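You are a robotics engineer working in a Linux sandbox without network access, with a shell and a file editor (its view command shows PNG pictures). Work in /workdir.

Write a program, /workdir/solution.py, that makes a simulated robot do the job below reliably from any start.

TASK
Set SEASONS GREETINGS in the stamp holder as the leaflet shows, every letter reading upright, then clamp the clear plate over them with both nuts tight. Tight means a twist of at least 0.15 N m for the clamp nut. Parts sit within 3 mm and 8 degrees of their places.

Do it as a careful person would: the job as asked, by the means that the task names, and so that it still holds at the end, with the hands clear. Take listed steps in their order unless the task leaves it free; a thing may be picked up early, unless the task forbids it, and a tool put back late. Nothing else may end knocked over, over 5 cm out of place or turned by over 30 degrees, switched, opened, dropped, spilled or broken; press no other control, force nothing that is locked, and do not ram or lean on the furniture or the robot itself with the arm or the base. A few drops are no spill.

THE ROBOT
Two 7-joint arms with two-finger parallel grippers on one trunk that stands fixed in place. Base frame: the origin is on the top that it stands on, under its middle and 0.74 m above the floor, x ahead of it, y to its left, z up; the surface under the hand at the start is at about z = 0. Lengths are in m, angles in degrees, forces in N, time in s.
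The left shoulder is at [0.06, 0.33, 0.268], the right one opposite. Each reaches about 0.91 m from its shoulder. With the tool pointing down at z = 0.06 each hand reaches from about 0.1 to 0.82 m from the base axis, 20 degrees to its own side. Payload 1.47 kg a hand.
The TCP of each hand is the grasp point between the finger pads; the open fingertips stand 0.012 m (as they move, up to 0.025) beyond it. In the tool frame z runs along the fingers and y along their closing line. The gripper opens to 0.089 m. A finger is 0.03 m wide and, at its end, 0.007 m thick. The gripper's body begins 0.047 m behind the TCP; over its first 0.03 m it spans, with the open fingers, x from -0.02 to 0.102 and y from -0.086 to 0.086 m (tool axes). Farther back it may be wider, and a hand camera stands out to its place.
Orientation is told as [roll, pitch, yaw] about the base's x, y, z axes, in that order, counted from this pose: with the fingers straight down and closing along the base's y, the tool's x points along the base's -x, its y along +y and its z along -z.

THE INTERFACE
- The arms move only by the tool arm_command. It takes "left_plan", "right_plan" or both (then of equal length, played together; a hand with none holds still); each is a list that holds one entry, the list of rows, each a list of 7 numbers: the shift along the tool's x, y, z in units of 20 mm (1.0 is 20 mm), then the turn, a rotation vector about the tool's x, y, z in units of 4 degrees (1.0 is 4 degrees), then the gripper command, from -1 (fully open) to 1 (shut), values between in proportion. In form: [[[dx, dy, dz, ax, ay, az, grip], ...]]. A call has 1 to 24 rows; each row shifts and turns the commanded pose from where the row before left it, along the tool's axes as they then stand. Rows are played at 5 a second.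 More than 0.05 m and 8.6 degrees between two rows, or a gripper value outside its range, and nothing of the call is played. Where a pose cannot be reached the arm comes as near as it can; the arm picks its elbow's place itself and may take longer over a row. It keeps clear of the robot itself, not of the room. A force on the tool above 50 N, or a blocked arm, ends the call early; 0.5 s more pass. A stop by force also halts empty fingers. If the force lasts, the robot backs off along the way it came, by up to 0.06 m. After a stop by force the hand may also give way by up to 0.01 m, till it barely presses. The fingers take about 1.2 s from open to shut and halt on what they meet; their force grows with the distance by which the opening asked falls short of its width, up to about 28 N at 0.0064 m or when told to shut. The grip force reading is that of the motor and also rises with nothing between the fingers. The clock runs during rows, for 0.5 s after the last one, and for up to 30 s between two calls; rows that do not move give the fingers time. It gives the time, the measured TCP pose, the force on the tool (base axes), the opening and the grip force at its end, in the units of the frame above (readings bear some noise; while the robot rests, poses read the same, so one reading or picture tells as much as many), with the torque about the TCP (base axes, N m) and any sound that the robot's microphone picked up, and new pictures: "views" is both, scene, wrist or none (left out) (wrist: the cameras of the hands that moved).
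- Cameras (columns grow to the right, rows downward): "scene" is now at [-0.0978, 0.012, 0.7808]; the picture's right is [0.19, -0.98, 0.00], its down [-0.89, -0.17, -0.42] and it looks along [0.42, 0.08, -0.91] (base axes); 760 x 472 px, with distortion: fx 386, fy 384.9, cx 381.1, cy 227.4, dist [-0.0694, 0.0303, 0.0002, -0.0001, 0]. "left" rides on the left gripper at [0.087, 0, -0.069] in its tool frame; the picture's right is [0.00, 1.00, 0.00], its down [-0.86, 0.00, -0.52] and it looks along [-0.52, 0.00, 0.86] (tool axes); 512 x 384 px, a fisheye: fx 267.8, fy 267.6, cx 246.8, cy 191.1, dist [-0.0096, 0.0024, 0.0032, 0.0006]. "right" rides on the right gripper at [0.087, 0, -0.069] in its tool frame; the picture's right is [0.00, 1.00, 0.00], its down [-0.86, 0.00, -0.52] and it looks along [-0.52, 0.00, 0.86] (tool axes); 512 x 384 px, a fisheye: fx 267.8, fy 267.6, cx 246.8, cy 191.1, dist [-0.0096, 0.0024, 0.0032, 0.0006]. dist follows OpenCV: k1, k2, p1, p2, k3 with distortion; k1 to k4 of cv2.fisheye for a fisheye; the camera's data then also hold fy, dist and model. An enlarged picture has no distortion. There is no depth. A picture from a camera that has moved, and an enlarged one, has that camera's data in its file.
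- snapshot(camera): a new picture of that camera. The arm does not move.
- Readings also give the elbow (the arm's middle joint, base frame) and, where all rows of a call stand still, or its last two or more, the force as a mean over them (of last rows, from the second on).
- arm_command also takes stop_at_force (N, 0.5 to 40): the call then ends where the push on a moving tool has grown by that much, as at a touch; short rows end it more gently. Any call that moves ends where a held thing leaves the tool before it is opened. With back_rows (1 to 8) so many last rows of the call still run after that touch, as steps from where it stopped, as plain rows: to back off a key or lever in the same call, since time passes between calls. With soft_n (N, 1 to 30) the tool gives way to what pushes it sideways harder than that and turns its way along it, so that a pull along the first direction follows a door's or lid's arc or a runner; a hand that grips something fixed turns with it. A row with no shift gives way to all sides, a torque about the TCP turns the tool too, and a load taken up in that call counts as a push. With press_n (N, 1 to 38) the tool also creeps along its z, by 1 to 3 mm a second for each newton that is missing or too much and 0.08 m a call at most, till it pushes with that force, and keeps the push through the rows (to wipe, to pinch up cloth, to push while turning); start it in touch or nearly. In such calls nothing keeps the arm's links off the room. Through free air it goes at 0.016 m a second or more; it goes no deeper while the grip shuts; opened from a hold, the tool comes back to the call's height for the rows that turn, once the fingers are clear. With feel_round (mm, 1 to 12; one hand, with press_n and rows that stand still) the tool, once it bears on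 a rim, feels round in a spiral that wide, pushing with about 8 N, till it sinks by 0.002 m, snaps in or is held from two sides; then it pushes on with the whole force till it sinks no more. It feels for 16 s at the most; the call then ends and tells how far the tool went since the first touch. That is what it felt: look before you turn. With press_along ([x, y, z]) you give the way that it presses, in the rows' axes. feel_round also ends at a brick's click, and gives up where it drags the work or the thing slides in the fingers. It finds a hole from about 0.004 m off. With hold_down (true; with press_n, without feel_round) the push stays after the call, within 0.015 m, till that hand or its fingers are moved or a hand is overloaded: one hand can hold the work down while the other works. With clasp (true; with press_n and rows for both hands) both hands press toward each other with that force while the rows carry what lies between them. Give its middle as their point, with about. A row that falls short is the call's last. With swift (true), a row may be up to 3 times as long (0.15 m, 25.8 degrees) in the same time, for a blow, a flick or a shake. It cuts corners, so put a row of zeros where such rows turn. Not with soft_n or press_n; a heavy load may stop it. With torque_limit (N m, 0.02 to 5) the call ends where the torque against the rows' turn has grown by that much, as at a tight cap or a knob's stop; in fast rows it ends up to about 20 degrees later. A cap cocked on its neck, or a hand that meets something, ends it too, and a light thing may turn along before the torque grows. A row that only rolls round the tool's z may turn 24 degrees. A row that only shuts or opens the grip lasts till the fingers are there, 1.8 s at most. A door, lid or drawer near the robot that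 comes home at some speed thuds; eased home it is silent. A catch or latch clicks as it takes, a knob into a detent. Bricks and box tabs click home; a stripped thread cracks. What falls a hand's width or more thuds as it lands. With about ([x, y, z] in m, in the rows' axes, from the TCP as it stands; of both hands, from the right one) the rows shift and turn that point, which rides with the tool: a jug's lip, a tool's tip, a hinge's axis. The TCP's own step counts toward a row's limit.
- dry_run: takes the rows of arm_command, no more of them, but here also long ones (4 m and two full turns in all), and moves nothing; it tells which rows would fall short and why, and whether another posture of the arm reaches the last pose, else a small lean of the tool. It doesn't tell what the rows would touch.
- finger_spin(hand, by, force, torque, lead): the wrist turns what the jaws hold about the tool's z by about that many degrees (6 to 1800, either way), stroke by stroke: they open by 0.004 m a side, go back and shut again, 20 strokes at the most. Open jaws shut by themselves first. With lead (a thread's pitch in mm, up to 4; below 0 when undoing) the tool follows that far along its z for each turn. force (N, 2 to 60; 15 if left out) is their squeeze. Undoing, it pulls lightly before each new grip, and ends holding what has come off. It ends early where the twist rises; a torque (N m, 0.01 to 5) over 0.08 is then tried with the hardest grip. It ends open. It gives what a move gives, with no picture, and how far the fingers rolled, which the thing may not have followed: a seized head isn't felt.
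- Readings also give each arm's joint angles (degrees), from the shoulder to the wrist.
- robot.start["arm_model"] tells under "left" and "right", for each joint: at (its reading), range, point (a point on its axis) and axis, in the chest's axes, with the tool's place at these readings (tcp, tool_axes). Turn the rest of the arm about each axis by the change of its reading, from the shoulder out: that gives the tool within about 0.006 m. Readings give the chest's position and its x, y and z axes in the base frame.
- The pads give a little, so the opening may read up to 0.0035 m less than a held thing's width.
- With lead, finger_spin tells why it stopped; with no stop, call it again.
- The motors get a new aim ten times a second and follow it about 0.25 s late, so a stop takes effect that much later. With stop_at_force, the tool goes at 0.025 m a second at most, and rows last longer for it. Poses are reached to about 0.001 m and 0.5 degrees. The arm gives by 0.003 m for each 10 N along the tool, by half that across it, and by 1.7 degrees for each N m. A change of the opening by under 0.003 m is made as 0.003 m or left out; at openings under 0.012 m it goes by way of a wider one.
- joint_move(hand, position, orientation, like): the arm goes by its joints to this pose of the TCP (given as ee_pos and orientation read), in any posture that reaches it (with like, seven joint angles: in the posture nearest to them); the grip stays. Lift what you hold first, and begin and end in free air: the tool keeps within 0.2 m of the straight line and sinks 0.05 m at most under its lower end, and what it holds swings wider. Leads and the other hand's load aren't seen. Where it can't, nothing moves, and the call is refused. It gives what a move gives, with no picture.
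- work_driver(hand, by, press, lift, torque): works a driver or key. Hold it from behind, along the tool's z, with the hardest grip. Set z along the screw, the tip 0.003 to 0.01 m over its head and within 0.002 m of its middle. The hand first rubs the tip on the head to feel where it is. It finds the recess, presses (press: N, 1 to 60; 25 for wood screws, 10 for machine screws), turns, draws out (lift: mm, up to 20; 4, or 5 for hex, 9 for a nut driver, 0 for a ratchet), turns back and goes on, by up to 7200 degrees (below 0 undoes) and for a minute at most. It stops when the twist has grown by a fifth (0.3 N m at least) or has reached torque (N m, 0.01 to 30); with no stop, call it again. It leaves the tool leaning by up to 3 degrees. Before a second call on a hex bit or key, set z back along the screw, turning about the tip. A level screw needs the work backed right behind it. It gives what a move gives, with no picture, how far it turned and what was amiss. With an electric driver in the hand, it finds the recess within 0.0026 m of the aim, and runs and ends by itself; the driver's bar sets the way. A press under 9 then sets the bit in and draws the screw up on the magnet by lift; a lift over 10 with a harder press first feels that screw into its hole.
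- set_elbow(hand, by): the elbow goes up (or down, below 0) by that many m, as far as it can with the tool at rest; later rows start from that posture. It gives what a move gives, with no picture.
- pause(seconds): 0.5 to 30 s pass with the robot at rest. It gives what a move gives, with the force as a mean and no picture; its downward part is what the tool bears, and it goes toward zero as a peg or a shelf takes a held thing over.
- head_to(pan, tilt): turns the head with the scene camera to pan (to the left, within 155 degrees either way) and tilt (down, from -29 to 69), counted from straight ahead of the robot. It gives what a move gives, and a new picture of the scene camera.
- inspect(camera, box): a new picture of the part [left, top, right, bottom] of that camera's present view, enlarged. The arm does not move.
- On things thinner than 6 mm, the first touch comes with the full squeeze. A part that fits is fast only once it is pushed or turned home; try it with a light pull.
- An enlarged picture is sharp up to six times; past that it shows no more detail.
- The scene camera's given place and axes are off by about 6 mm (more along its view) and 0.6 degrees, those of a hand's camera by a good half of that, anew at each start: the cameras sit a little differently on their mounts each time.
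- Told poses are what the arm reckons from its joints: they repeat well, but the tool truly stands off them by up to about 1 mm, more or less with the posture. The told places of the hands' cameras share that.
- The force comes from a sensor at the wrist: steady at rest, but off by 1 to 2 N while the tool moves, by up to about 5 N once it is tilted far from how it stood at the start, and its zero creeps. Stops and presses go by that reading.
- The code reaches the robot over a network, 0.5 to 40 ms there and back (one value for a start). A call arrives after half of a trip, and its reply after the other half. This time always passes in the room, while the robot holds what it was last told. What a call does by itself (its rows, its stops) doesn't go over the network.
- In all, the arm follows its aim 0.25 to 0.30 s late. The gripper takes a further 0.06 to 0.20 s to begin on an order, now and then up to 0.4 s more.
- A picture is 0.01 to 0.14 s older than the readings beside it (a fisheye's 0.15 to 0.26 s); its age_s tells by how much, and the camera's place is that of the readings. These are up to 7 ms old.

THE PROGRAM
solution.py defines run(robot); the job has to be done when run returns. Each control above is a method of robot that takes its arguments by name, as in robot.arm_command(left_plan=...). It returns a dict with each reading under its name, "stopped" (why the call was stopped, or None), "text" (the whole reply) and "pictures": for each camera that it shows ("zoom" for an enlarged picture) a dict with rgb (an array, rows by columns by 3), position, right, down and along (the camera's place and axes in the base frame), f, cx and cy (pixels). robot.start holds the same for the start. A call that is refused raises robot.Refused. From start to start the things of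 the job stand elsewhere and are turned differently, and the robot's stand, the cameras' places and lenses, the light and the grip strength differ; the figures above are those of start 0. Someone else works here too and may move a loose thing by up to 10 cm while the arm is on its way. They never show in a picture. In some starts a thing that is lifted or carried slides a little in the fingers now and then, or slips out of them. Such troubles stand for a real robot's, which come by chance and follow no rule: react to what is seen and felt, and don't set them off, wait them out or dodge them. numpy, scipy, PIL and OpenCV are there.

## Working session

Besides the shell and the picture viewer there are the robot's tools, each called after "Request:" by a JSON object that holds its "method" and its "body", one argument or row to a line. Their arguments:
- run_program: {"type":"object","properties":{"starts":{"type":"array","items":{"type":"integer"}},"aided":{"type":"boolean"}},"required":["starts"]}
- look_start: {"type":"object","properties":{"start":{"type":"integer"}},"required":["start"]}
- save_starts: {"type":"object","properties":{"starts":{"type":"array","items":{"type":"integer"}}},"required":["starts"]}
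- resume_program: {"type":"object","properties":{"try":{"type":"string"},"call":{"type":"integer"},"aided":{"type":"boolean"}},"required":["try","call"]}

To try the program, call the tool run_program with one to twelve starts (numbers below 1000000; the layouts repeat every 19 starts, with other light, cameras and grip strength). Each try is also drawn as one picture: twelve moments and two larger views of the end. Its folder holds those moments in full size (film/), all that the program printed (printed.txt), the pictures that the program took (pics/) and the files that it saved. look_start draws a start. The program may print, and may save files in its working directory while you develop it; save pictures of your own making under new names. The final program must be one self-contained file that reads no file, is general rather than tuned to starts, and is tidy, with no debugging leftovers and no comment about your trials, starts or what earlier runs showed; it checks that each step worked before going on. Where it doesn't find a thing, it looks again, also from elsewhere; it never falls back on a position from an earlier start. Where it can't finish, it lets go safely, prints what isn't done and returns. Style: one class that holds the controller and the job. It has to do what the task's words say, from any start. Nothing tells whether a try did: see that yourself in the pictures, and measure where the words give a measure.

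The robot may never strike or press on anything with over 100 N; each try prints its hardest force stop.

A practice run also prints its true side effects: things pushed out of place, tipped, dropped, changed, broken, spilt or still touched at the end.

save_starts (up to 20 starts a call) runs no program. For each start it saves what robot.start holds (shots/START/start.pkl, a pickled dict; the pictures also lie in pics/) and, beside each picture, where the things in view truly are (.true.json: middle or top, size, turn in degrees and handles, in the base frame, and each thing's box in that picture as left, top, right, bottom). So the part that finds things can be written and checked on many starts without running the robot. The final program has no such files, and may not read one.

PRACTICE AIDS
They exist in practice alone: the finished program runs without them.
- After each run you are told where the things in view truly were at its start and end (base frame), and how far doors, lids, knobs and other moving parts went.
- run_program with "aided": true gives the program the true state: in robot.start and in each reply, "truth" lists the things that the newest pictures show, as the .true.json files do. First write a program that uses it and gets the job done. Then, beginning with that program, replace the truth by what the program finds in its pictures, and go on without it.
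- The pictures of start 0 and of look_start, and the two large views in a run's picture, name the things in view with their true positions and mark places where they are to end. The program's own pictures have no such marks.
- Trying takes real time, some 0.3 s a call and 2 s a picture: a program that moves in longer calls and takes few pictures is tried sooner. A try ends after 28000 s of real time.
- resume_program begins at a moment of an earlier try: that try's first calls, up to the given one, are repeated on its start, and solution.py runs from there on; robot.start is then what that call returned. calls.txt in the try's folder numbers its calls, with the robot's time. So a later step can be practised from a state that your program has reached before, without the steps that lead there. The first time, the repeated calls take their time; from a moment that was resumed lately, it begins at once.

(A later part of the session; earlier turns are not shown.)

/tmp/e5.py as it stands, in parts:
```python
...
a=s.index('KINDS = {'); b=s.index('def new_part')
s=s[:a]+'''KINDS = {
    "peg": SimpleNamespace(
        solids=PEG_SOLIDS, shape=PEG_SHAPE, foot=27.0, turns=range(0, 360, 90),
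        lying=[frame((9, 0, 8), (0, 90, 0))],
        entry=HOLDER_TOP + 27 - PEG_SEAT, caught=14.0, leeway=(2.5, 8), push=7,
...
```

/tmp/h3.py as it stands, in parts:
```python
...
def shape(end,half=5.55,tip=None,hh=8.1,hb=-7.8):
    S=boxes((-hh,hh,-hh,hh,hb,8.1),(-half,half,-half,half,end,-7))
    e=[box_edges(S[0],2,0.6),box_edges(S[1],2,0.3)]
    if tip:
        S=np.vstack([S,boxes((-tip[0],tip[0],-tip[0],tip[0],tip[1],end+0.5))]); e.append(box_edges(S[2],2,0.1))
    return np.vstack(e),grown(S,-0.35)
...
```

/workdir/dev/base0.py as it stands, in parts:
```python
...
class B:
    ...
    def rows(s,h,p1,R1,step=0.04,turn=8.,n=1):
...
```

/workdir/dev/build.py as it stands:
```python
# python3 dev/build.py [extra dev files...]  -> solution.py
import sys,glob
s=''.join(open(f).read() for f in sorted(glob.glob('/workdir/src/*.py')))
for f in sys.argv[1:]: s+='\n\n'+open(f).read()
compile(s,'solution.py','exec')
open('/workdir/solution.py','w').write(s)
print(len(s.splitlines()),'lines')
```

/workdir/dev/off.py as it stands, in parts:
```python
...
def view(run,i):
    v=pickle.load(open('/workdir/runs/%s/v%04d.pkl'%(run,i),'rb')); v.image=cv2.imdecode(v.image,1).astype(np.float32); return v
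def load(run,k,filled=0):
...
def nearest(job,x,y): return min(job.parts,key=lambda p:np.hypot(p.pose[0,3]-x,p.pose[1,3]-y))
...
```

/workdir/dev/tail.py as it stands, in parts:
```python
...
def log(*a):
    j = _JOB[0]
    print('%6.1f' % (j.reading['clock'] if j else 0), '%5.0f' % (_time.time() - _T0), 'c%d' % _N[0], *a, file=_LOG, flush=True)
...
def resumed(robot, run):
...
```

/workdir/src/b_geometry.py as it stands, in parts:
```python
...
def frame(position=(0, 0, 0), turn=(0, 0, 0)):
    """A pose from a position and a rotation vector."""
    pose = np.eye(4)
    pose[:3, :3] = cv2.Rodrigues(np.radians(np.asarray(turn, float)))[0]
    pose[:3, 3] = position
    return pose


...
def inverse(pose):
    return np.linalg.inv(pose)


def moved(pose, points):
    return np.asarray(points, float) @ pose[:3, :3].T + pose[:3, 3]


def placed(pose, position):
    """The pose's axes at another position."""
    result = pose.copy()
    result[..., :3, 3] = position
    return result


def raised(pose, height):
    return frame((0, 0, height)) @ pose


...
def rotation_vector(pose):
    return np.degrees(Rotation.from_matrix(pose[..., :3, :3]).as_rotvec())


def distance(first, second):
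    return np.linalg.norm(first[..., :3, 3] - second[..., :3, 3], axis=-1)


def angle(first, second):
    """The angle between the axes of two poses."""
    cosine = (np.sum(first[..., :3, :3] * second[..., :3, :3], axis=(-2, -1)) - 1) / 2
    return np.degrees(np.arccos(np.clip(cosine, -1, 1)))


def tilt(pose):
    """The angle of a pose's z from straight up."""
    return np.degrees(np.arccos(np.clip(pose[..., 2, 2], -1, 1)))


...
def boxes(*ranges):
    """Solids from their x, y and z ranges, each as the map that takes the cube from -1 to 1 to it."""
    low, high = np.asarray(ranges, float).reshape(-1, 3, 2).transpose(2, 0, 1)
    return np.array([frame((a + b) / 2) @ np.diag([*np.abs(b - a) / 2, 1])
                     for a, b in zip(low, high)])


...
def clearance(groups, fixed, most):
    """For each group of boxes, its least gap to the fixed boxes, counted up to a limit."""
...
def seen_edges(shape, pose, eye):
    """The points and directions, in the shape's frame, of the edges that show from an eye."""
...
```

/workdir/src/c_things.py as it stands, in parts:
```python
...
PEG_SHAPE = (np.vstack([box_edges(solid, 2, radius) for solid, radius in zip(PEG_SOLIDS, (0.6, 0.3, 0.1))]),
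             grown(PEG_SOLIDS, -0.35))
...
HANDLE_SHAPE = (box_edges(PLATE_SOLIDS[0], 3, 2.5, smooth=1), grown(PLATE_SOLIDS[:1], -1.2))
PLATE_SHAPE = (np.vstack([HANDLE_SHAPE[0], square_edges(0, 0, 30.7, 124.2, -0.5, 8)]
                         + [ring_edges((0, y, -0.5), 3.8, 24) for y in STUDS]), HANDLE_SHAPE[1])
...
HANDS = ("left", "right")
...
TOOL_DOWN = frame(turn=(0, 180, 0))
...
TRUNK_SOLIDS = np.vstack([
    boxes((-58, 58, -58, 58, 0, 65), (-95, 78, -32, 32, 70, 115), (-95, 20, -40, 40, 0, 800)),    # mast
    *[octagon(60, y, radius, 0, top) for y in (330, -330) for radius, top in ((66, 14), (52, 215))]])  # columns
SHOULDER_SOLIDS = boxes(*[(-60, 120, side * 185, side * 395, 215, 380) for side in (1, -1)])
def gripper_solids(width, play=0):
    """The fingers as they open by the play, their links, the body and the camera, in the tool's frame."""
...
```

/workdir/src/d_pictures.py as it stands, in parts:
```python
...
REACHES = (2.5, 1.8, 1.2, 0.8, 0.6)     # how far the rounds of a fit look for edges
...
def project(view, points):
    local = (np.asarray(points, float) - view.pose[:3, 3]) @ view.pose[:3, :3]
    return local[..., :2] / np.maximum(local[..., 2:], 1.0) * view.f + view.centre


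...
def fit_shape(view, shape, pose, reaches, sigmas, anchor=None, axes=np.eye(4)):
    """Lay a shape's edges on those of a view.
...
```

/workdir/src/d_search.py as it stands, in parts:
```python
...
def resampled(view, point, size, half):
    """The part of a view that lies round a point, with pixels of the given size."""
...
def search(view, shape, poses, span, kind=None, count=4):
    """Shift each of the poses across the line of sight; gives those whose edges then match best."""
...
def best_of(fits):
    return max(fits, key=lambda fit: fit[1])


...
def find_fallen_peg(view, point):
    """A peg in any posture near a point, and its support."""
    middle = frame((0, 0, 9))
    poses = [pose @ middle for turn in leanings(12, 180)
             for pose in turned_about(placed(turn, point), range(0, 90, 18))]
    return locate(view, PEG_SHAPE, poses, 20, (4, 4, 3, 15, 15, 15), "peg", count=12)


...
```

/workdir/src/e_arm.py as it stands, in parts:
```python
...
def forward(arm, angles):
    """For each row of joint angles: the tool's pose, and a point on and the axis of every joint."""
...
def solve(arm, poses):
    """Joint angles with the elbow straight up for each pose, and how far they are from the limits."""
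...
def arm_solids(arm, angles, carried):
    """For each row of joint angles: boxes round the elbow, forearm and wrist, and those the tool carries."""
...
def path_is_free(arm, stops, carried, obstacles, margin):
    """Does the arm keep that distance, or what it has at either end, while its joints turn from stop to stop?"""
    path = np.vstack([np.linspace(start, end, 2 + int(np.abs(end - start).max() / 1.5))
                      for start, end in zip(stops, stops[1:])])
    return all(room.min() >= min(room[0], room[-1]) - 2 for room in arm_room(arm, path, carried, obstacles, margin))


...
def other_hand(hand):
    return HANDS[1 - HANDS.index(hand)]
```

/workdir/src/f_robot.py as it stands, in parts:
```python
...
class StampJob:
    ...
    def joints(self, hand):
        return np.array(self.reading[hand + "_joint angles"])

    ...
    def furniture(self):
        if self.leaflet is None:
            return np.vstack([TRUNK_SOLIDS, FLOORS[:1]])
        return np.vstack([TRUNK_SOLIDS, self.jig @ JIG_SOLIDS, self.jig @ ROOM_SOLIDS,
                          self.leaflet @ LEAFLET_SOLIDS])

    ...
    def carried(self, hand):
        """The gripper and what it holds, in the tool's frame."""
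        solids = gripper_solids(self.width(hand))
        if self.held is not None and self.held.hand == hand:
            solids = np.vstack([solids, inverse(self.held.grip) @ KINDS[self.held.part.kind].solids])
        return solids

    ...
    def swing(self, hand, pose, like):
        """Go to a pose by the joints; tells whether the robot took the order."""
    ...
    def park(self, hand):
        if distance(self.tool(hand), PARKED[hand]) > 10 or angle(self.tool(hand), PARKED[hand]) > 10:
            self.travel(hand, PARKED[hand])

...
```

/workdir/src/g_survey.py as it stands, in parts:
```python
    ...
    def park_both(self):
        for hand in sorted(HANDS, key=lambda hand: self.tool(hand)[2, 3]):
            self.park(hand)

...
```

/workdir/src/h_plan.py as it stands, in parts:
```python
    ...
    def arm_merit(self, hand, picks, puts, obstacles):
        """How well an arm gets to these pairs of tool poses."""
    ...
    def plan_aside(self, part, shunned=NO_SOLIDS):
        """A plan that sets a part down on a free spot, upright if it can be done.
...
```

```bash
cd /workdir && cat > dev/p3.py <<'E'
exec(open('/workdir/dev/off.py').read())
run='039_start103'
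job=load(run,0); print(job.jig[:3,3], (inverse(job.jig)@job.leaflet)[:3,3], job.leaflet[:3,3])
ims=[]
for c,pts in ((286,[(351,-59,22),(433,-149,35)]),(320,[(569,158,10),(347,173,28),(433,-149,35),(374,442,8)])):
    vs=[view(run,i) for i in range(c-8,c+1)]
    for p in pts:
        p=np.array(p,float); v=min(vs,key=lambda v:np.linalg.norm(project(v,p)-np.array(v.image.shape[1::-1])/2))
        pose,s=find_fallen_peg(v,p); print(c,p,'%.2f'%s,pose[:3,3],tilt(pose))
        sm=resampled(v,p,0.25,(160,160)); im=sm.image.astype(np.uint8).copy()
        q=moved(pose,seen_edges(PEG_SHAPE,pose,v.pose[:3,3])[0])
        for u in project(sm,q): cv2.circle(im,tuple(int(x) for x in u*16),14,(0,255,0),-1,cv2.LINE_AA,4)
        ims.append(im)
cv2.imwrite('scratch/a.png',np.vstack([np.hstack(ims[:3]),np.hstack(ims[3:])])[...,::-1])
E
OMP_NUM_THREADS=1 python3 dev/p3.py
```

```text
[390.5  60.2  -0. ] [154.    8.1   1. ] [544.5  68.4   1. ]
286 [351. -59.  22.] 0.67 [354.8 -44.   18.6] 108.56231990391784
286 [ 433. -149.   35.] 0.92 [ 434.8 -149.1   32.5] 89.5692488989389
320 [569. 158.  10.] 0.46 [575.  176.    3.5] 142.24708539817368
320 [347. 173.  28.] 0.69 [350.8 173.9  19.7] 157.35322688177519
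320 [ 433. -149.   35.] 0.90 [ 434.9 -149.2   32.3] 89.55805292434852
320 [374. 442.   8.] 0.91 [374.4 442.3   7.3] 89.80067458515592
```

View /workdir/scratch/a.png

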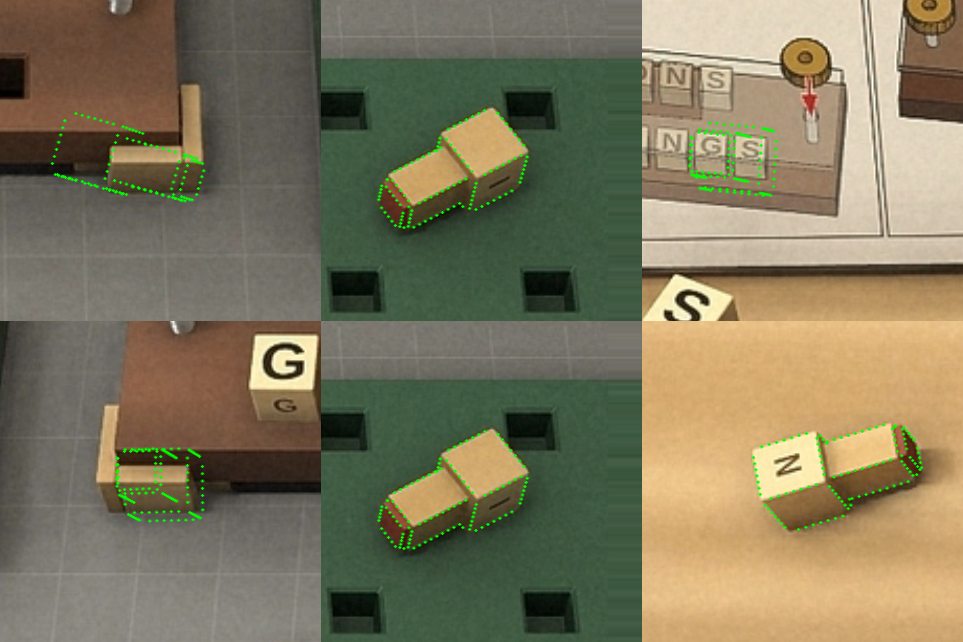

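```bash
cd /workdir && cat > dev/p4.py <<'E'
exec(open('/workdir/dev/off.py').read())
run='039_start103'
_f=find_fallen_peg
def find_fallen_peg(v,p):
    r=_f(v,p); print('   try',p,'->',r[0][:3,3],'t%.0f sup %.2f'%(tilt(r[0]),r[1])); return r
for k in (1,2):
    c='/tmp/parts_%s_%d_12.pkl'%(run,k)
    if os.path.exists(c): os.remove(c)
    job=load(run,k,12); print([(p.letter or p.kind,p.pose[:3,3].round().tolist()) for p in job.parts if not p.fixed])
E
OMP_NUM_THREADS=1 python3 dev/p4.py
```

```text
   try [349.4 -64.7  32. ] -> [350.7 -59.2  22.4] t140 sup 0.73
   try [553.  145.3  15. ] -> [560.2 158.8  11.9] t137 sup 0.64
   try [348.9 183.4  37. ] -> [347.3 172.6  28.4] t132 sup 0.71
   try [ 541.  -136.4   15. ] -> [ 538.3 -128.8   19.2] t56 sup 0.52
   try [377.6 413.7  15. ] -> [371.9 441.   10.6] t90 sup 0.90
[('nut', [294.0, 336.0, 18.0]), ('S', [494.0, 174.0, 37.0]), ('G', [506.0, 298.0, 37.0]), ('plate', [205.0, 153.0, 4.0]), ('nut', [237.0, -137.0, 18.0]), ('peg', [351.0, -59.0, 22.0]), ('peg', [373.0, 442.0, 8.0])]
   try [553.  145.3  15. ] -> [561.2 156.3  19.2] t98 sup 0.71
   try [348.9 183.4  37. ] -> [347.5 172.7  28.2] t131 sup 0.71
   try [ 541.  -136.4   15. ] -> [ 539.2 -129.5   20.8] t51 sup 0.55
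   try [ 231.1 -254.7   15. ] -> [ 219.9 -244.1   17.3] t46 sup 0.50
   try [377.6 411.9  15. ] -> [372.2 440.3  10.7] t90 sup 0.89
   try [ 231.9 -255.2   15. ] -> [ 222.7 -245.4    7.3] t110 sup 0.47
   try [166.3  61.9  15. ] -> [144.4  73.4   2.8] t116 sup 0.42
   try [132.8  58.7  15. ] -> [139.3  60.3  20. ] t110 sup 0.47
   try [131.7  81.7  15. ] -> [139.1  60.9  20.4] t108 sup 0.51
   try [540.  271.5  15. ] -> [532.6 260.3   9.9] t96 sup 0.41
   try [168.4  81.5  15. ] -> [161.3  75.4   3.7] t103 sup 0.42
   try [ 434.9 -145.4   32. ] -> [ 436.6 -149.7   30. ] t89 sup 0.92
[('nut', [294.0, 336.0, 18.0]), ('S', [494.0, 174.0, 37.0]), ('plate', [203.0, 151.0, 10.0]), ('G', [506.0, 298.0, 37.0]), ('nut', [237.0, -137.0, 18.0]), ('peg', [374.0, 442.0, 8.0]), ('peg', [433.0, -149.0, 35.0])]
```

```bash
cd /workdir && cat > dev/x10.py <<'E'
def run(robot):
    job = resumed(robot, '039_start103')
    job.park_both()
    rng = np.random.default_rng(1); out = []
    for hand in HANDS:
        arm = job.arms[hand]; n = 0; side = 1 if hand == 'left' else -1
        while n < 75:
            pos = (rng.uniform(220, 420), side * rng.uniform(-160, 160), rng.uniform(115, 135))
            lean = rng.choice([-1, 1]) * rng.uniform(35, 65)
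            tool = frame(pos, (0, 0, rng.uniform(0, 360))) @ frame(turn=(0, lean, 0)) @ TOOL_DOWN
            if not np.isfinite(job.arm_merit(hand, tool[None], tool[None], np.vstack([job.furniture(), boxes((0, 700, -600, 600, 0, 60))]))[0]): continue
            q = solve(arm, tool[None])[0][0]
            if not path_is_free(arm, [job.joints(hand), q], job.carried(hand), np.vstack([job.furniture(), boxes((0, 700, -600, 600, 0, 60))]), 14): continue
            n += 1
            ok = job.swing(hand, tool, q)
            out.append((hand, tool, q, ok, job.joints(hand)))
            log('TRY', hand, ok, np.round(tool[:3, 3]), np.round(tool[:3, 2], 2), round(lean), np.round(q), np.round(job.joints(hand) - q) if ok else '')
            if ok: job.park(hand)
    _pickle.dump(out, open('tries.pkl', 'wb'))
E
python3 dev/build.py dev/tail.py dev/x10.py; sed -n 1,25p runs/039_start103/calls.txt | tail -3; grep -n " prepared " runs/039_start103/log.txt | cut -c1-60
```

```text
1963 lines
23 37.4 s joint_move
24 38.4 s arm_command
25 38.4 s inspect
40:  48.1    63 c34 prepared [0.61 2.1  8.17] [-0.1 -0.1  0.
```

Request:
{"method": "resume_program", "body": {
  "try": "039_start103",
  "call": 2
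}}

```text
start 103: the program ran to its end; ended at 899 s after 307 calls; force stops 0; side effects: none; picture: runs/042_start103/film.png
truly, at the start (base frame, m): peg letter s middle [0.499, 0.086, 0.028], turned -31.0 degrees; peg letter e middle [0.233, 0.345, 0.028], turned -88.0 degrees; peg letter a middle [0.402, -0.251, 0.028], turned -77.0 degrees; peg letter s middle [0.494, 0.174, 0.028], turned -115.0 degrees; peg letter o middle [0.264, -0.232, 0.028], turned -165.0 degrees; peg letter n middle [0.471, -0.25, 0.028], turned 44.0 degrees; peg letter s middle [0.318, 0.136, 0.028], turned -158.0 degrees; peg letter g middle [0.506, 0.298, 0.028], turned -127.0 degrees; peg letter r middle [0.32, 0.198, 0.028], turned 82.0 degrees; peg letter e middle [0.361, -0.244, 0.028], turned -36.0 degrees; peg letter e middle [0.352, 0.356, 0.028], turned 71.0 degrees; peg letter t middle [0.492, 0.367, 0.028], turned 176.0 degrees; peg letter i middle [0.527, 0.136, 0.016], turned 4.0 degrees; peg letter n middle [0.377, 0.433, 0.008], turned -159.0 degrees; peg letter g middle [0.502, -0.161, 0.028], turned -20.0 degrees; peg letter s middle [0.307, -0.125, 0.028], turned 157.0 degrees
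truly, at the end (base frame, m): peg letter s middle [0.499, 0.086, 0.028], turned -31.0 degrees; peg letter e middle [0.233, 0.345, 0.028], turned -88.0 degrees; peg letter a middle [0.402, -0.251, 0.028], turned -77.0 degrees; peg letter s middle [0.494, 0.174, 0.028], turned -115.0 degrees; peg letter o middle [0.264, -0.232, 0.028], turned -165.0 degrees; peg letter n middle [0.471, -0.25, 0.028], turned 44.0 degrees; peg letter s middle [0.318, 0.136, 0.028], turned -158.0 degrees; peg letter g middle [0.506, 0.298, 0.028], turned -127.0 degrees; peg letter r middle [0.32, 0.198, 0.028], turned 82.0 degrees; peg letter e middle [0.361, -0.244, 0.028], turned -36.0 degrees; peg letter e middle [0.352, 0.356, 0.028], turned 71.0 degrees; peg letter t middle [0.492, 0.367, 0.028], turned 176.0 degrees; peg letter i middle [0.527, 0.136, 0.016], turned 4.0 degrees; peg letter n middle [0.377, 0.433, 0.008], turned -159.0 degrees; peg letter g middle [0.502, -0.161, 0.028], turned -20.0 degrees; peg letter s middle [0.307, -0.125, 0.028], turned 157.0 degrees
```

```bash
cd /workdir && grep -c "TRY.*True" runs/042*/log.txt; grep "TRY.*False" runs/042*/log.txt | cut -c14-200; echo; grep "TRY.*True" runs/042*/log.txt | cut -c14-200 | head -12
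```

```text
150

c1 TRY left True [386. -29. 126.] [-0.01  0.59 -0.81] 36 [ 57.  33.   0.  89. -18.  89. 153.] [-0.  0.  0. -0. -0.  0. -0.]
c3 TRY left True [328. -54. 131.] [ 0.5   0.56 -0.66] -49 [ 74.  26.   0. 106. -40.  82. -40.] [-2.  0.  2. -0. -1.  1.  1.]
c5 TRY left True [317. 154. 134.] [-0.13  0.77 -0.63] -51 [ 52.  14.   0. 122. -22.  91. -19.] [-1.  0.  0. -0.  0.  0. -0.]
c7 TRY left True [252. 150. 125.] [ 0.44  0.44 -0.78] 38 [ 70. -20.   0. 159. -39.  65. 139.] [-1.  0.  1.  0.  0. -0. -0.]
c9 TRY left True [375.  36. 133.] [-0.75  0.2  -0.63] -51 [ 34.  39.   0.  84.  15. 106.  17.] [-1.  0.  1. -0. -0. -0.  1.]
c11 TRY left True [232.  45. 132.] [-0.05  0.79 -0.6 ] -53 [ 69.  23.   0. 110. -14.  98. -13.] [-2.  0.  2. -0. -1.  0.  0.]
c13 TRY left True [388.   3. 125.] [-0.27  0.58 -0.77] 39 [ 50.  37.   0.  83.  -9.  98. 167.] [ 1. -0. -1.  0.  0. -0. -0.]
c15 TRY left True [357.  92. 119.] [-0.31 -0.8  -0.51] 59 [  10.    6.    0.  143.   64.   69. -147.] [-2. -0.  2. -0. -0. -0. -0.]
c17 TRY left True [263.  45. 131.] [ 0.63 -0.07 -0.77] 40 [ 68. -21.   0. 162. -66.  38. 116.] [-3.  0.  3. -0.  1. -1. -1.]
c19 TRY left True [399. -25. 127.] [ 0.27  0.52 -0.81] 36 [ 59.  25.   0. 104. -31.  75. 137.] [-1.  0.  1. -0. -0.  0. -0.]
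c21 TRY left True [404. 105. 133.] [ 0.08 -0.67 -0.74] -42 [ 20.  -8.   0. 151.  71.  40.  59.] [-1. -0.  2.  0.  0.  0. -0.]
c23 TRY left True [262. 106. 116.] [-0.44 -0.74 -0.5 ] 60 [  11.   -3.    0.  155.   59.   72. -152.] [-1.  0.  1.  0.  0.  0. -0.]
```

```bash
cd /workdir && cat > dev/p4.py <<'E'
exec(open('/workdir/dev/off.py').read())
np.set_printoptions(precision=2)
run='039_start103'
job=load(run,1,12)
for hand,q,pose,xy in (('left',[-37,3,-7,146,44,56,33],frame((373.4,442.11,8.13),(-53.6,-78,-53.6)),(373,442)),('right',[2,19,0,122,41,70,36],frame((433.93,-150.66,34.73),(87.8,23.6,23.6)),(351,-59))):
    part=nearest(job,*xy); part.pose=pose; old=job.reading[hand+'_joint angles']; job.reading[hand+'_joint angles']=q
    p=job.plan_aside(part); t=raised(p.goal,50)@p.grip; qq=solve(job.arms[p.hand],t[None])[0]
    print(p.hand,p.goal[:3,3],t[:3,3],t[:3,2],t[:3,0],qq)
    S=arm_solids(job.arms[p.hand],qq,gripper_solids(16))[0]
    print(' trunk',clearance(S[:,None],TRUNK_SOLIDS,100),'\n shoulder',clearance(S[:,None],SHOULDER_SOLIDS,100)); print(forward(job.arms[p.hand],qq)[1][0].round())
    job.reading[hand+'_joint angles']=old
T=pickle.load(open(glob.glob('runs/042*/tries.pkl')[0],'rb'))
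r=[(clearance(arm_solids(job.arms[h],q[None],gripper_solids(16))[:,2:],TRUNK_SOLIDS,100)[0],q[3],abs(q[4]),q[5]) for h,t,q,ok,_ in T]
print(np.sort(np.array(r),axis=0)[[0,1,2,3,4,5,-3,-2,-1]])
E
OMP_NUM_THREADS=1 python3 dev/p4.py; grep -n "refused" runs/03[4-9]*/log.txt | awk -F: '{print $1}' | uniq -c; awk '$1>440 && $1<490' runs/039_start113/log.txt | grep -v "fit v\|locate" | cut -c1-200
```

```text
left [285.57 -64.8   37.  ] [264.34 -77.06  94.47] [ 0.69  0.4  -0.61] [0.53 0.3  0.79] [[ 84.34  25.42   0.   115.47 -48.57  74.56 143.38]]
 trunk [100.    59.78  56.69   7.98  19.25  29.3   56.4  100.   100.   100.   100.    94.83  88.6   74.14 100.   100.  ] 
 shoulder [ 97.5   74.94  59.94  95.99  80.91  12.96   0.6  100.   100.   100.   100.   100.   100.    25.37  89.37  46.49]
[[  60.  330.  268.]
 [  60.  330.  268.]
 [  72.  205.  532.]
 [  77.  158.  510.]
 [ 104. -117.  293.]
 [ 104. -117.  293.]
 [ 161. -136.  186.]]
right [305.52  95.21  37.  ] [284.39 107.4   94.42] [ 0.61 -0.35 -0.71] [ 0.61 -0.35  0.71] [[ 79.97  26.42   0.   110.77 -45.29  69.22 136.91]]
 trunk [100.    54.98  69.91  32.17  49.92  66.28  69.66 100.   100.   100.   100.   100.   100.    85.04 100.   100.  ] 
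 shoulder [ 95.15  71.86  56.86  99.47  72.59  -0.05  24.64 100.   100.   100.   100.   100.   100.    23.36  87.36  68.04]
[[  60. -330.  268.]
 [  60. -330.  268.]
 [  83. -201.  530.]
 [  91. -155.  507.]
 [ 141.  130.  308.]
 [ 141.  130.  308.]
 [ 193.  160.  200.]]
[[ 29.64  64.25   0.12  18.02]
 [ 30.38  64.83   0.19  18.03]
 [ 34.77  67.13   0.34  21.16]
 [ 39.13  67.18   1.77  23.89]
 [ 43.68  67.19   2.06  27.57]
 [ 48.01  67.94   4.63  27.8 ]
 [100.   163.6  101.7  112.39]
 [100.   167.79 103.41 112.89]
 [100.   175.16 104.92 121.52]]
      1 runs/034_start59/log.txt
      5 runs/034_start74/log.txt
      5 runs/035_start75/log.txt
    115 runs/035_start79/log.txt
     10 runs/039_start103/log.txt
      1 runs/039_start109/log.txt
      1 runs/039_start112/log.txt
      5 runs/039_start113/log.txt
 443.1   635 c294   travel left [428. 264. 109.] [ 29.   6.  -1. 134. -36.  65. 141.]
 444.3   637 c295   glide left err [ 0.4  0.1 -0.3] [ 0.  -0.  -0.1] z 78.8 F [-0.8, -0.6, -1.2] w 16.1 
 444.3   638 c296 held shift [ 0.16 -0.13  0.28] [-0. -0.  0.] goal [0. 0. 0.] 
 445.5   640 c297   glide left err [-0.3 -0.4 -0.2] [-0.   0.  -0.1] z 63.0 F [-1.1, -0.3, -1.4] w 16.1 
 446.9   642 c298   glide left err [-0.2 -0.6  1.1] [ 0.1 -0.1  0.4] z 58.8 F [-1.2, -0.3, 1.4] w 16.1 
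 449.5   644 c300   glide left err [-0.2 -0.4  0.6] [-0.1 -0.   0. ] z 93.7 F [-1.1, -0.7, -1.4] w 26.0 
 449.5   645 c301 measure peg None [427.84 269.3   34.85] [   0.5 -127.  -127.1] tilt 90 
 449.5   646 c301 plan G ('left', None, [428.0, 269.0, 35.0], 'tilt 45/45', [12.0, -0.0, 22.5], ('aside', [285.0, -65.0, 37.0], 0))
 455.7   651 c304   travel left [428. 309.  91.] [-19.   7.   0. 140.  49.  62.  37.]
 456.7   652 c305   glide left err [-0.  -0.2 -0.1] [-0.3 -0.3  0.1] z 91.0 F [-1.3, 0.9, 0.5] w 26.0 
 456.7   653 c306 measure peg None [427.95 272.1   34.66] [   0.4 -127.1 -127.1] tilt 90 
 456.7   655 c306 plan G ('left', None, [428.0, 272.0, 35.0], 'tilt 45/45', [12.0, -0.0, 22.5], ('aside', [285.0, -65.0, 37.0], 0))
 459.6   657 c307   glide left err [ 0.1 -0.1  0.1] [ 0.2 -0.3 -0.2] z 74.7 F [-1.0, 0.4, 0.6] w 26.0 
 461.6   659 c308   glide left err [ 0.4 -0.6 -0.4] [-0.3  0.2  0.2] z 58.7 F [-0.9, 0.7, 0.3] w 26.0 
 464.5   664 c310   glide left err [ 0.3 -0.2  0.2] [ 0.  -0.1  0.1] z 128.9 F [-1.0, 0.7, 0.6] w 16.1 
 466.7   666 c311 MISHAP in call joint_move was refused: it found no way there; nothing moved
 467.9   668 c312 MISHAP in call joint_move was refused: it found no way there; nothing moved
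 472.4   674 c314 MISHAP in call joint_move was refused: it found no way there; nothing moved
 480.7   683 c317 MISHAP in call joint_move was refused: it found no way there; nothing moved
 485.0   690 c318 MISHAP in call joint_move was refused: it found no way there; nothing moved
 485.0   690 c318 MISHAP in travel the left hand has no free way
 485.0   690 c318 RECOVER holds True
 486.4   691 c319   glide left err [0.4 0.  0.1] [-0.  0. -0.] z 480.1 F [-0.5, 0.0, -0.6] w 16.1 
 488.8   694 c320   travel left [428. 279. 114.] [-19.   2.   5. 142.  51.  62.  41.]
```

```bash
cd /workdir && cat > dev/p4.py <<'E'
exec(open('/workdir/dev/off.py').read())
job=load('039_start103',0); rows=[]
for f in glob.glob('runs/03[4-9]*/log.txt'):
    for l in open(f):
        m=re.search(r'travel (left|right) \[(.*?)\] \[(.*?)\]',l)
        if m:
            h=m.group(1); q=np.array(m.group(3).split(),float); arm=job.arms[h]; P=forward(arm,q[None])[1][0]
            S=arm_solids(arm,q[None],gripper_solids(16)); o=SHOULDER_SOLIDS[1:] if h=='left' else SHOULDER_SOLIDS[:1]
            rows.append((np.linalg.norm(P[5]-job.arms[other_hand(h)].points[0]),clearance(S[:,3:7],o,99)[0],clearance(S[:,3:7],TRUNK_SOLIDS[:3],99)[0],f[5:18],l[:7],h,P[5].round()))
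print(len(rows))
for k in (0,1,2):
    for r in sorted(rows,key=lambda r:r[k])[:12]: print('%.0f %.0f %.0f'%r[:3],*r[3:])
    print()
E
OMP_NUM_THREADS=1 python3 dev/p4.py
```

```text
2682
148 -17 52 034_start65/l  392.7  left [ 170. -234.  296.]
151 -8 66 034_start58/l  503.6  left [ 191. -257.  246.]
155 -13 61 035_start79/l  957.5  right [186. 262. 326.]
159 -5 68 039_start105/  871.1  right [196. 259. 310.]
161 -13 61 034_start58/l  315.9  right [187. 236. 298.]
161 -8 50 035_start61/l  642.8  left [ 169. -229.  331.]
162 -17 58 034_start74/l  812.1  right [182. 245. 331.]
164 -8 66 034_start58/l  356.6  right [191. 238. 303.]
165 -2 72 035_start67/l  769.8  right [198. 250. 307.]
167 -0 72 035_start79/l  676.1  right [200. 257. 320.]
169 -9 61 039_start112/  724.8  right [182. 230. 326.]
170 0 72 035_start79/l  949.3  right [201. 260. 332.]

162 -17 58 034_start74/l  812.1  right [182. 245. 331.]
148 -17 52 034_start65/l  392.7  left [ 170. -234.  296.]
155 -13 61 035_start79/l  957.5  right [186. 262. 326.]
161 -13 61 034_start58/l  315.9  right [187. 236. 298.]
182 -10 48 035_start83/l  671.9  left [ 165. -197.  335.]
169 -9 61 039_start112/  724.8  right [182. 230. 326.]
164 -8 66 034_start58/l  356.6  right [191. 238. 303.]
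151 -8 66 034_start58/l  503.6  left [ 191. -257.  246.]
161 -8 50 035_start61/l  642.8  left [ 169. -229.  331.]
174 -7 48 039_start106/  279.5  right [168. 224. 354.]
159 -5 68 039_start105/  871.1  right [196. 259. 310.]
229 -4 51 039_start108/  653.6  right [168. 134. 318.]

286 32 7 039_start100/  156.3  right [101.  50. 303.]
316 73 8 039_start103/  577.0  left [103. -18. 286.]
315 25 11 039_start100/  575.6  right [110.  23. 319.]
329 71 25 039_start110/  556.6  left [133. -11. 304.]
286 -2 25 035_start57/l  647.3  left [130. -57. 317.]
330 70 27 035_start72/l  502.1  left [133. -11. 310.]
314 60 30 035_start57/l  443.8  right [147.  45. 365.]
339 56 30 035_start79/l  480.9  right [144.   7. 322.]
368 93 33 039_start106/  522.8  right [124. -28. 320.]
337 54 34 034_start74/l  641.0  right [146.  10. 327.]
370 94 37 035_start68/l  496.0  right [129. -29. 320.]
290 28 37 039_start102/  518.1  right [151.  61. 327.]
```

```bash
cd /workdir && cat > dev/p5.py <<'E'
exec(open('/workdir/dev/off.py').read())
np.set_printoptions(precision=1)
def fit_plate(view,pose,sigmas,**prior):
    pose,whole=fit_shape(view,PLATE_SHAPE,pose,REACHES,sigmas,**prior)
    return pose,(whole+fit_shape(view,HANDLE_SHAPE,pose,REACHES[2:],(0.8,)*6)[1])/2
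cases=[]
for f in sorted(glob.glob('runs/03[459]*/log.txt')):
    L=open(f).read().split('\n'); plate=False
    for k,l in enumerate(L):
        if ' plan ' in l: plate=' plan plate' in l
        if plate and 'held shift' in l:
            c=l.split()[2]; first=[m for m in L[:k] if m.split()[2:3]==[c] and ' fit v' in m][0]
            a=[np.array(t.split(),float) for t in re.findall(r'\[(.*?)\]',first)]
            cases.append((f.split('/')[1],int(c[1:]),frame(a[0],a[1]),float(first.split('sup')[1].split()[0])))
for run,i,exp,s0 in cases[int(sys.argv[1])::2]:
    v=view(run,i); tool=v.tool; t=time.time()
    base=fit_plate(v,exp,(0.4,0.5,0.5,0.6,2,0.6),axes=tool)
    fits=[fit_plate(v,placed(frame(turn=turn*tool[:3,1])@exp,exp[:3,3]+slide*tool[:3,2]),(2,0.5,2,0.6,2,0.6),axes=tool) for slide in range(0,13,2) for turn in range(-12,13,2)]
    b=best_of(fits); d=inverse(tool)@b[0]; e=inverse(tool)@base[0]
    far=[f for f in fits if distance(f[0],b[0])>2.5 or angle(f[0],b[0])>1.5]
    print(run,i,'%.2f base %.2f best %.2f second %.2f'%(s0,base[1],b[1],best_of(far)[1]),(d-e)[:3,3],rotation_vector(d@inverse(e)),'%.1fs'%(time.time()-t),flush=True)
E
(OMP_NUM_THREADS=1 python3 dev/p5.py 0 > /tmp/a0 & OMP_NUM_THREADS=1 python3 dev/p5.py 1 > /tmp/a1; wait); sort /tmp/a0 /tmp/a1
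```

```text
034_start58 468 0.75 base 0.82 best 0.82 second 0.74 [0.  0.1 0.4] [-0.2 -0.2  0. ] 1.9s
034_start59 375 0.88 base 0.89 best 0.89 second 0.74 [ 0. -0.  0.] [ 0. -0. -0.] 1.5s
034_start63 381 0.69 base 0.82 best 0.84 second 0.73 [ 0.1 -0.1  0.3] [ 0.2 -0.1 -0. ] 2.2s
034_start64 352 0.72 base 0.78 best 0.78 second 0.68 [ 0.   0.  -0.1] [-0.  0.  0.] 2.0s
034_start65 368 0.66 base 0.69 best 0.74 second 0.55 [0.  0.1 2.2] [-0.1 -1.2 -0. ] 2.0s
034_start71 370 0.68 base 0.76 best 0.77 second 0.75 [ 0.5 -0.1  1.4] [ 0.1 -2.4  0.1] 2.4s
034_start74 449 0.59 base 0.67 best 0.80 second 0.68 [-0.  -0.2 -1.1] [ 0.2 -1.   0.1] 2.0s
035_start57 315 0.76 base 0.82 best 0.82 second 0.72 [ 0. -0.  0.] [0. 0. 0.] 1.2s
035_start57 331 0.73 base 0.85 best 0.86 second 0.71 [-0.   0.   0.1] [-0.1 -0.  -0. ] 1.5s
035_start61 339 0.69 base 0.82 best 0.82 second 0.78 [ 0.   0.  -0.2] [ 0.  -0.1 -0. ] 1.3s
035_start62 359 0.88 base 0.00 best 0.00 second 0.00 [ 3.7 -0.   5.2] [-0.  -2.3 -0. ] 1.1s
035_start62 376 0.92 base 0.00 best 0.01 second 0.01 [-0.1 -0.  -0.7] [-0.5 -9.9  0.4] 1.1s
035_start62 453 0.89 base 0.00 best 0.02 second 0.02 [ 4.6 -0.   5.1] [ 0.1  5.4 -0.4] 1.0s
035_start66 402 0.69 base 0.80 best 0.80 second 0.64 [ 0.  -0.   0.3] [ 0.1 -0.2  0. ] 1.2s
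035_start67 428 0.72 base 0.83 best 0.83 second 0.79 [-0.1 -0.   0.1] [ 0.  0. -0.] 1.2s
035_start68 327 0.72 base 0.84 best 0.83 second 0.69 [ 0. -0.  0.] [ 0. -0.  0.] 1.2s
035_start68 342 0.75 base 0.80 best 0.81 second 0.71 [0.  0.1 2.2] [-0.2 -1.1  0. ] 1.5s
035_start69 356 0.76 base 0.83 best 0.82 second 0.69 [-0.1  0.1 -0.2] [-0.1  0.1  0.1] 1.2s
035_start72 386 0.73 base 0.82 best 0.81 second 0.58 [0.  0.  0.1] [ 0. -0.  0.] 1.6s
035_start73 311 0.70 base 0.78 best 0.78 second 0.59 [-0.2  0.2  2. ] [-0.6 -1.  -0. ] 1.4s
035_start75 470 0.72 base 0.83 best 0.83 second 0.57 [0. 0. 0.] [ 0. -0. -0.] 1.9s
035_start79 340 0.72 base 0.86 best 0.86 second 0.76 [ 0. -0.  0.] [-0. -0. -0.] 1.5s
035_start83 333 0.66 base 0.79 best 0.80 second 0.66 [0.  0.  0.2] [-0.1 -0.1  0. ] 1.9s
039_start100 359 0.90 base 0.01 best 0.02 second 0.02 [-1.1  0.  12.5] [-0.2  4.3  0.3] 1.1s
039_start100 376 0.89 base 0.01 best 0.03 second 0.03 [ 0.1  0.  -0.5] [ 0.5  3.9 -0.3] 1.6s
039_start100 402 0.77 base 0.85 best 0.85 second 0.68 [0. 0. 0.] [-0. -0.  0.] 1.3s
039_start102 335 0.75 base 0.80 best 0.81 second 0.64 [ 0.  -0.   0.1] [ 0.1 -0.   0. ] 1.9s
039_start103 446 0.70 base 0.77 best 0.78 second 0.63 [-0.   0.1  0.2] [-0.1  0.2 -0.1] 1.3s
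039_start105 337 0.67 base 0.75 best 0.76 second 0.67 [ 0. -0.  0.] [ 0. -0. -0.] 2.4s
039_start106 327 0.59 base 0.71 best 0.72 second 0.71 [ 0.1 -0.1  1.6] [-0.1  1.7  0.2] 1.5s
039_start106 342 0.67 base 0.72 best 0.72 second 0.63 [ 0. -0. -0.] [0. 0. 0.] 2.0s
039_start108 336 0.67 base 0.77 best 0.78 second 0.58 [-0. -0. -0.] [ 0. -0. -0.] 1.2s
039_start109 502 0.49 base 0.64 best 0.80 second 0.75 [-0.2  0.2  4.2] [ 0.9  3.1 -0.3] 2.0s
039_start109 504 0.57 base 0.55 best 0.79 second 0.71 [-0.6  0.9  8.3] [ 0.4  6.6 -0.6] 1.2s
039_start110 409 0.80 base 0.87 best 0.87 second 0.79 [-0.  0. -0.] [-0.  0. -0.] 1.3s
039_start112 376 0.73 base 0.82 best 0.80 second 0.67 [0.1 0.  0.3] [-0.1 -0.2 -0. ] 2.3s
039_start113 399 0.66 base 0.75 best 0.76 second 0.62 [0.  0.  0.3] [-0.  -0.2 -0.1] 1.3s
039_start116 384 0.63 base 0.66 best 0.66 second 0.54 [ 0.   0.  -0.1] [-0.  0. -0.] 2.2s
```

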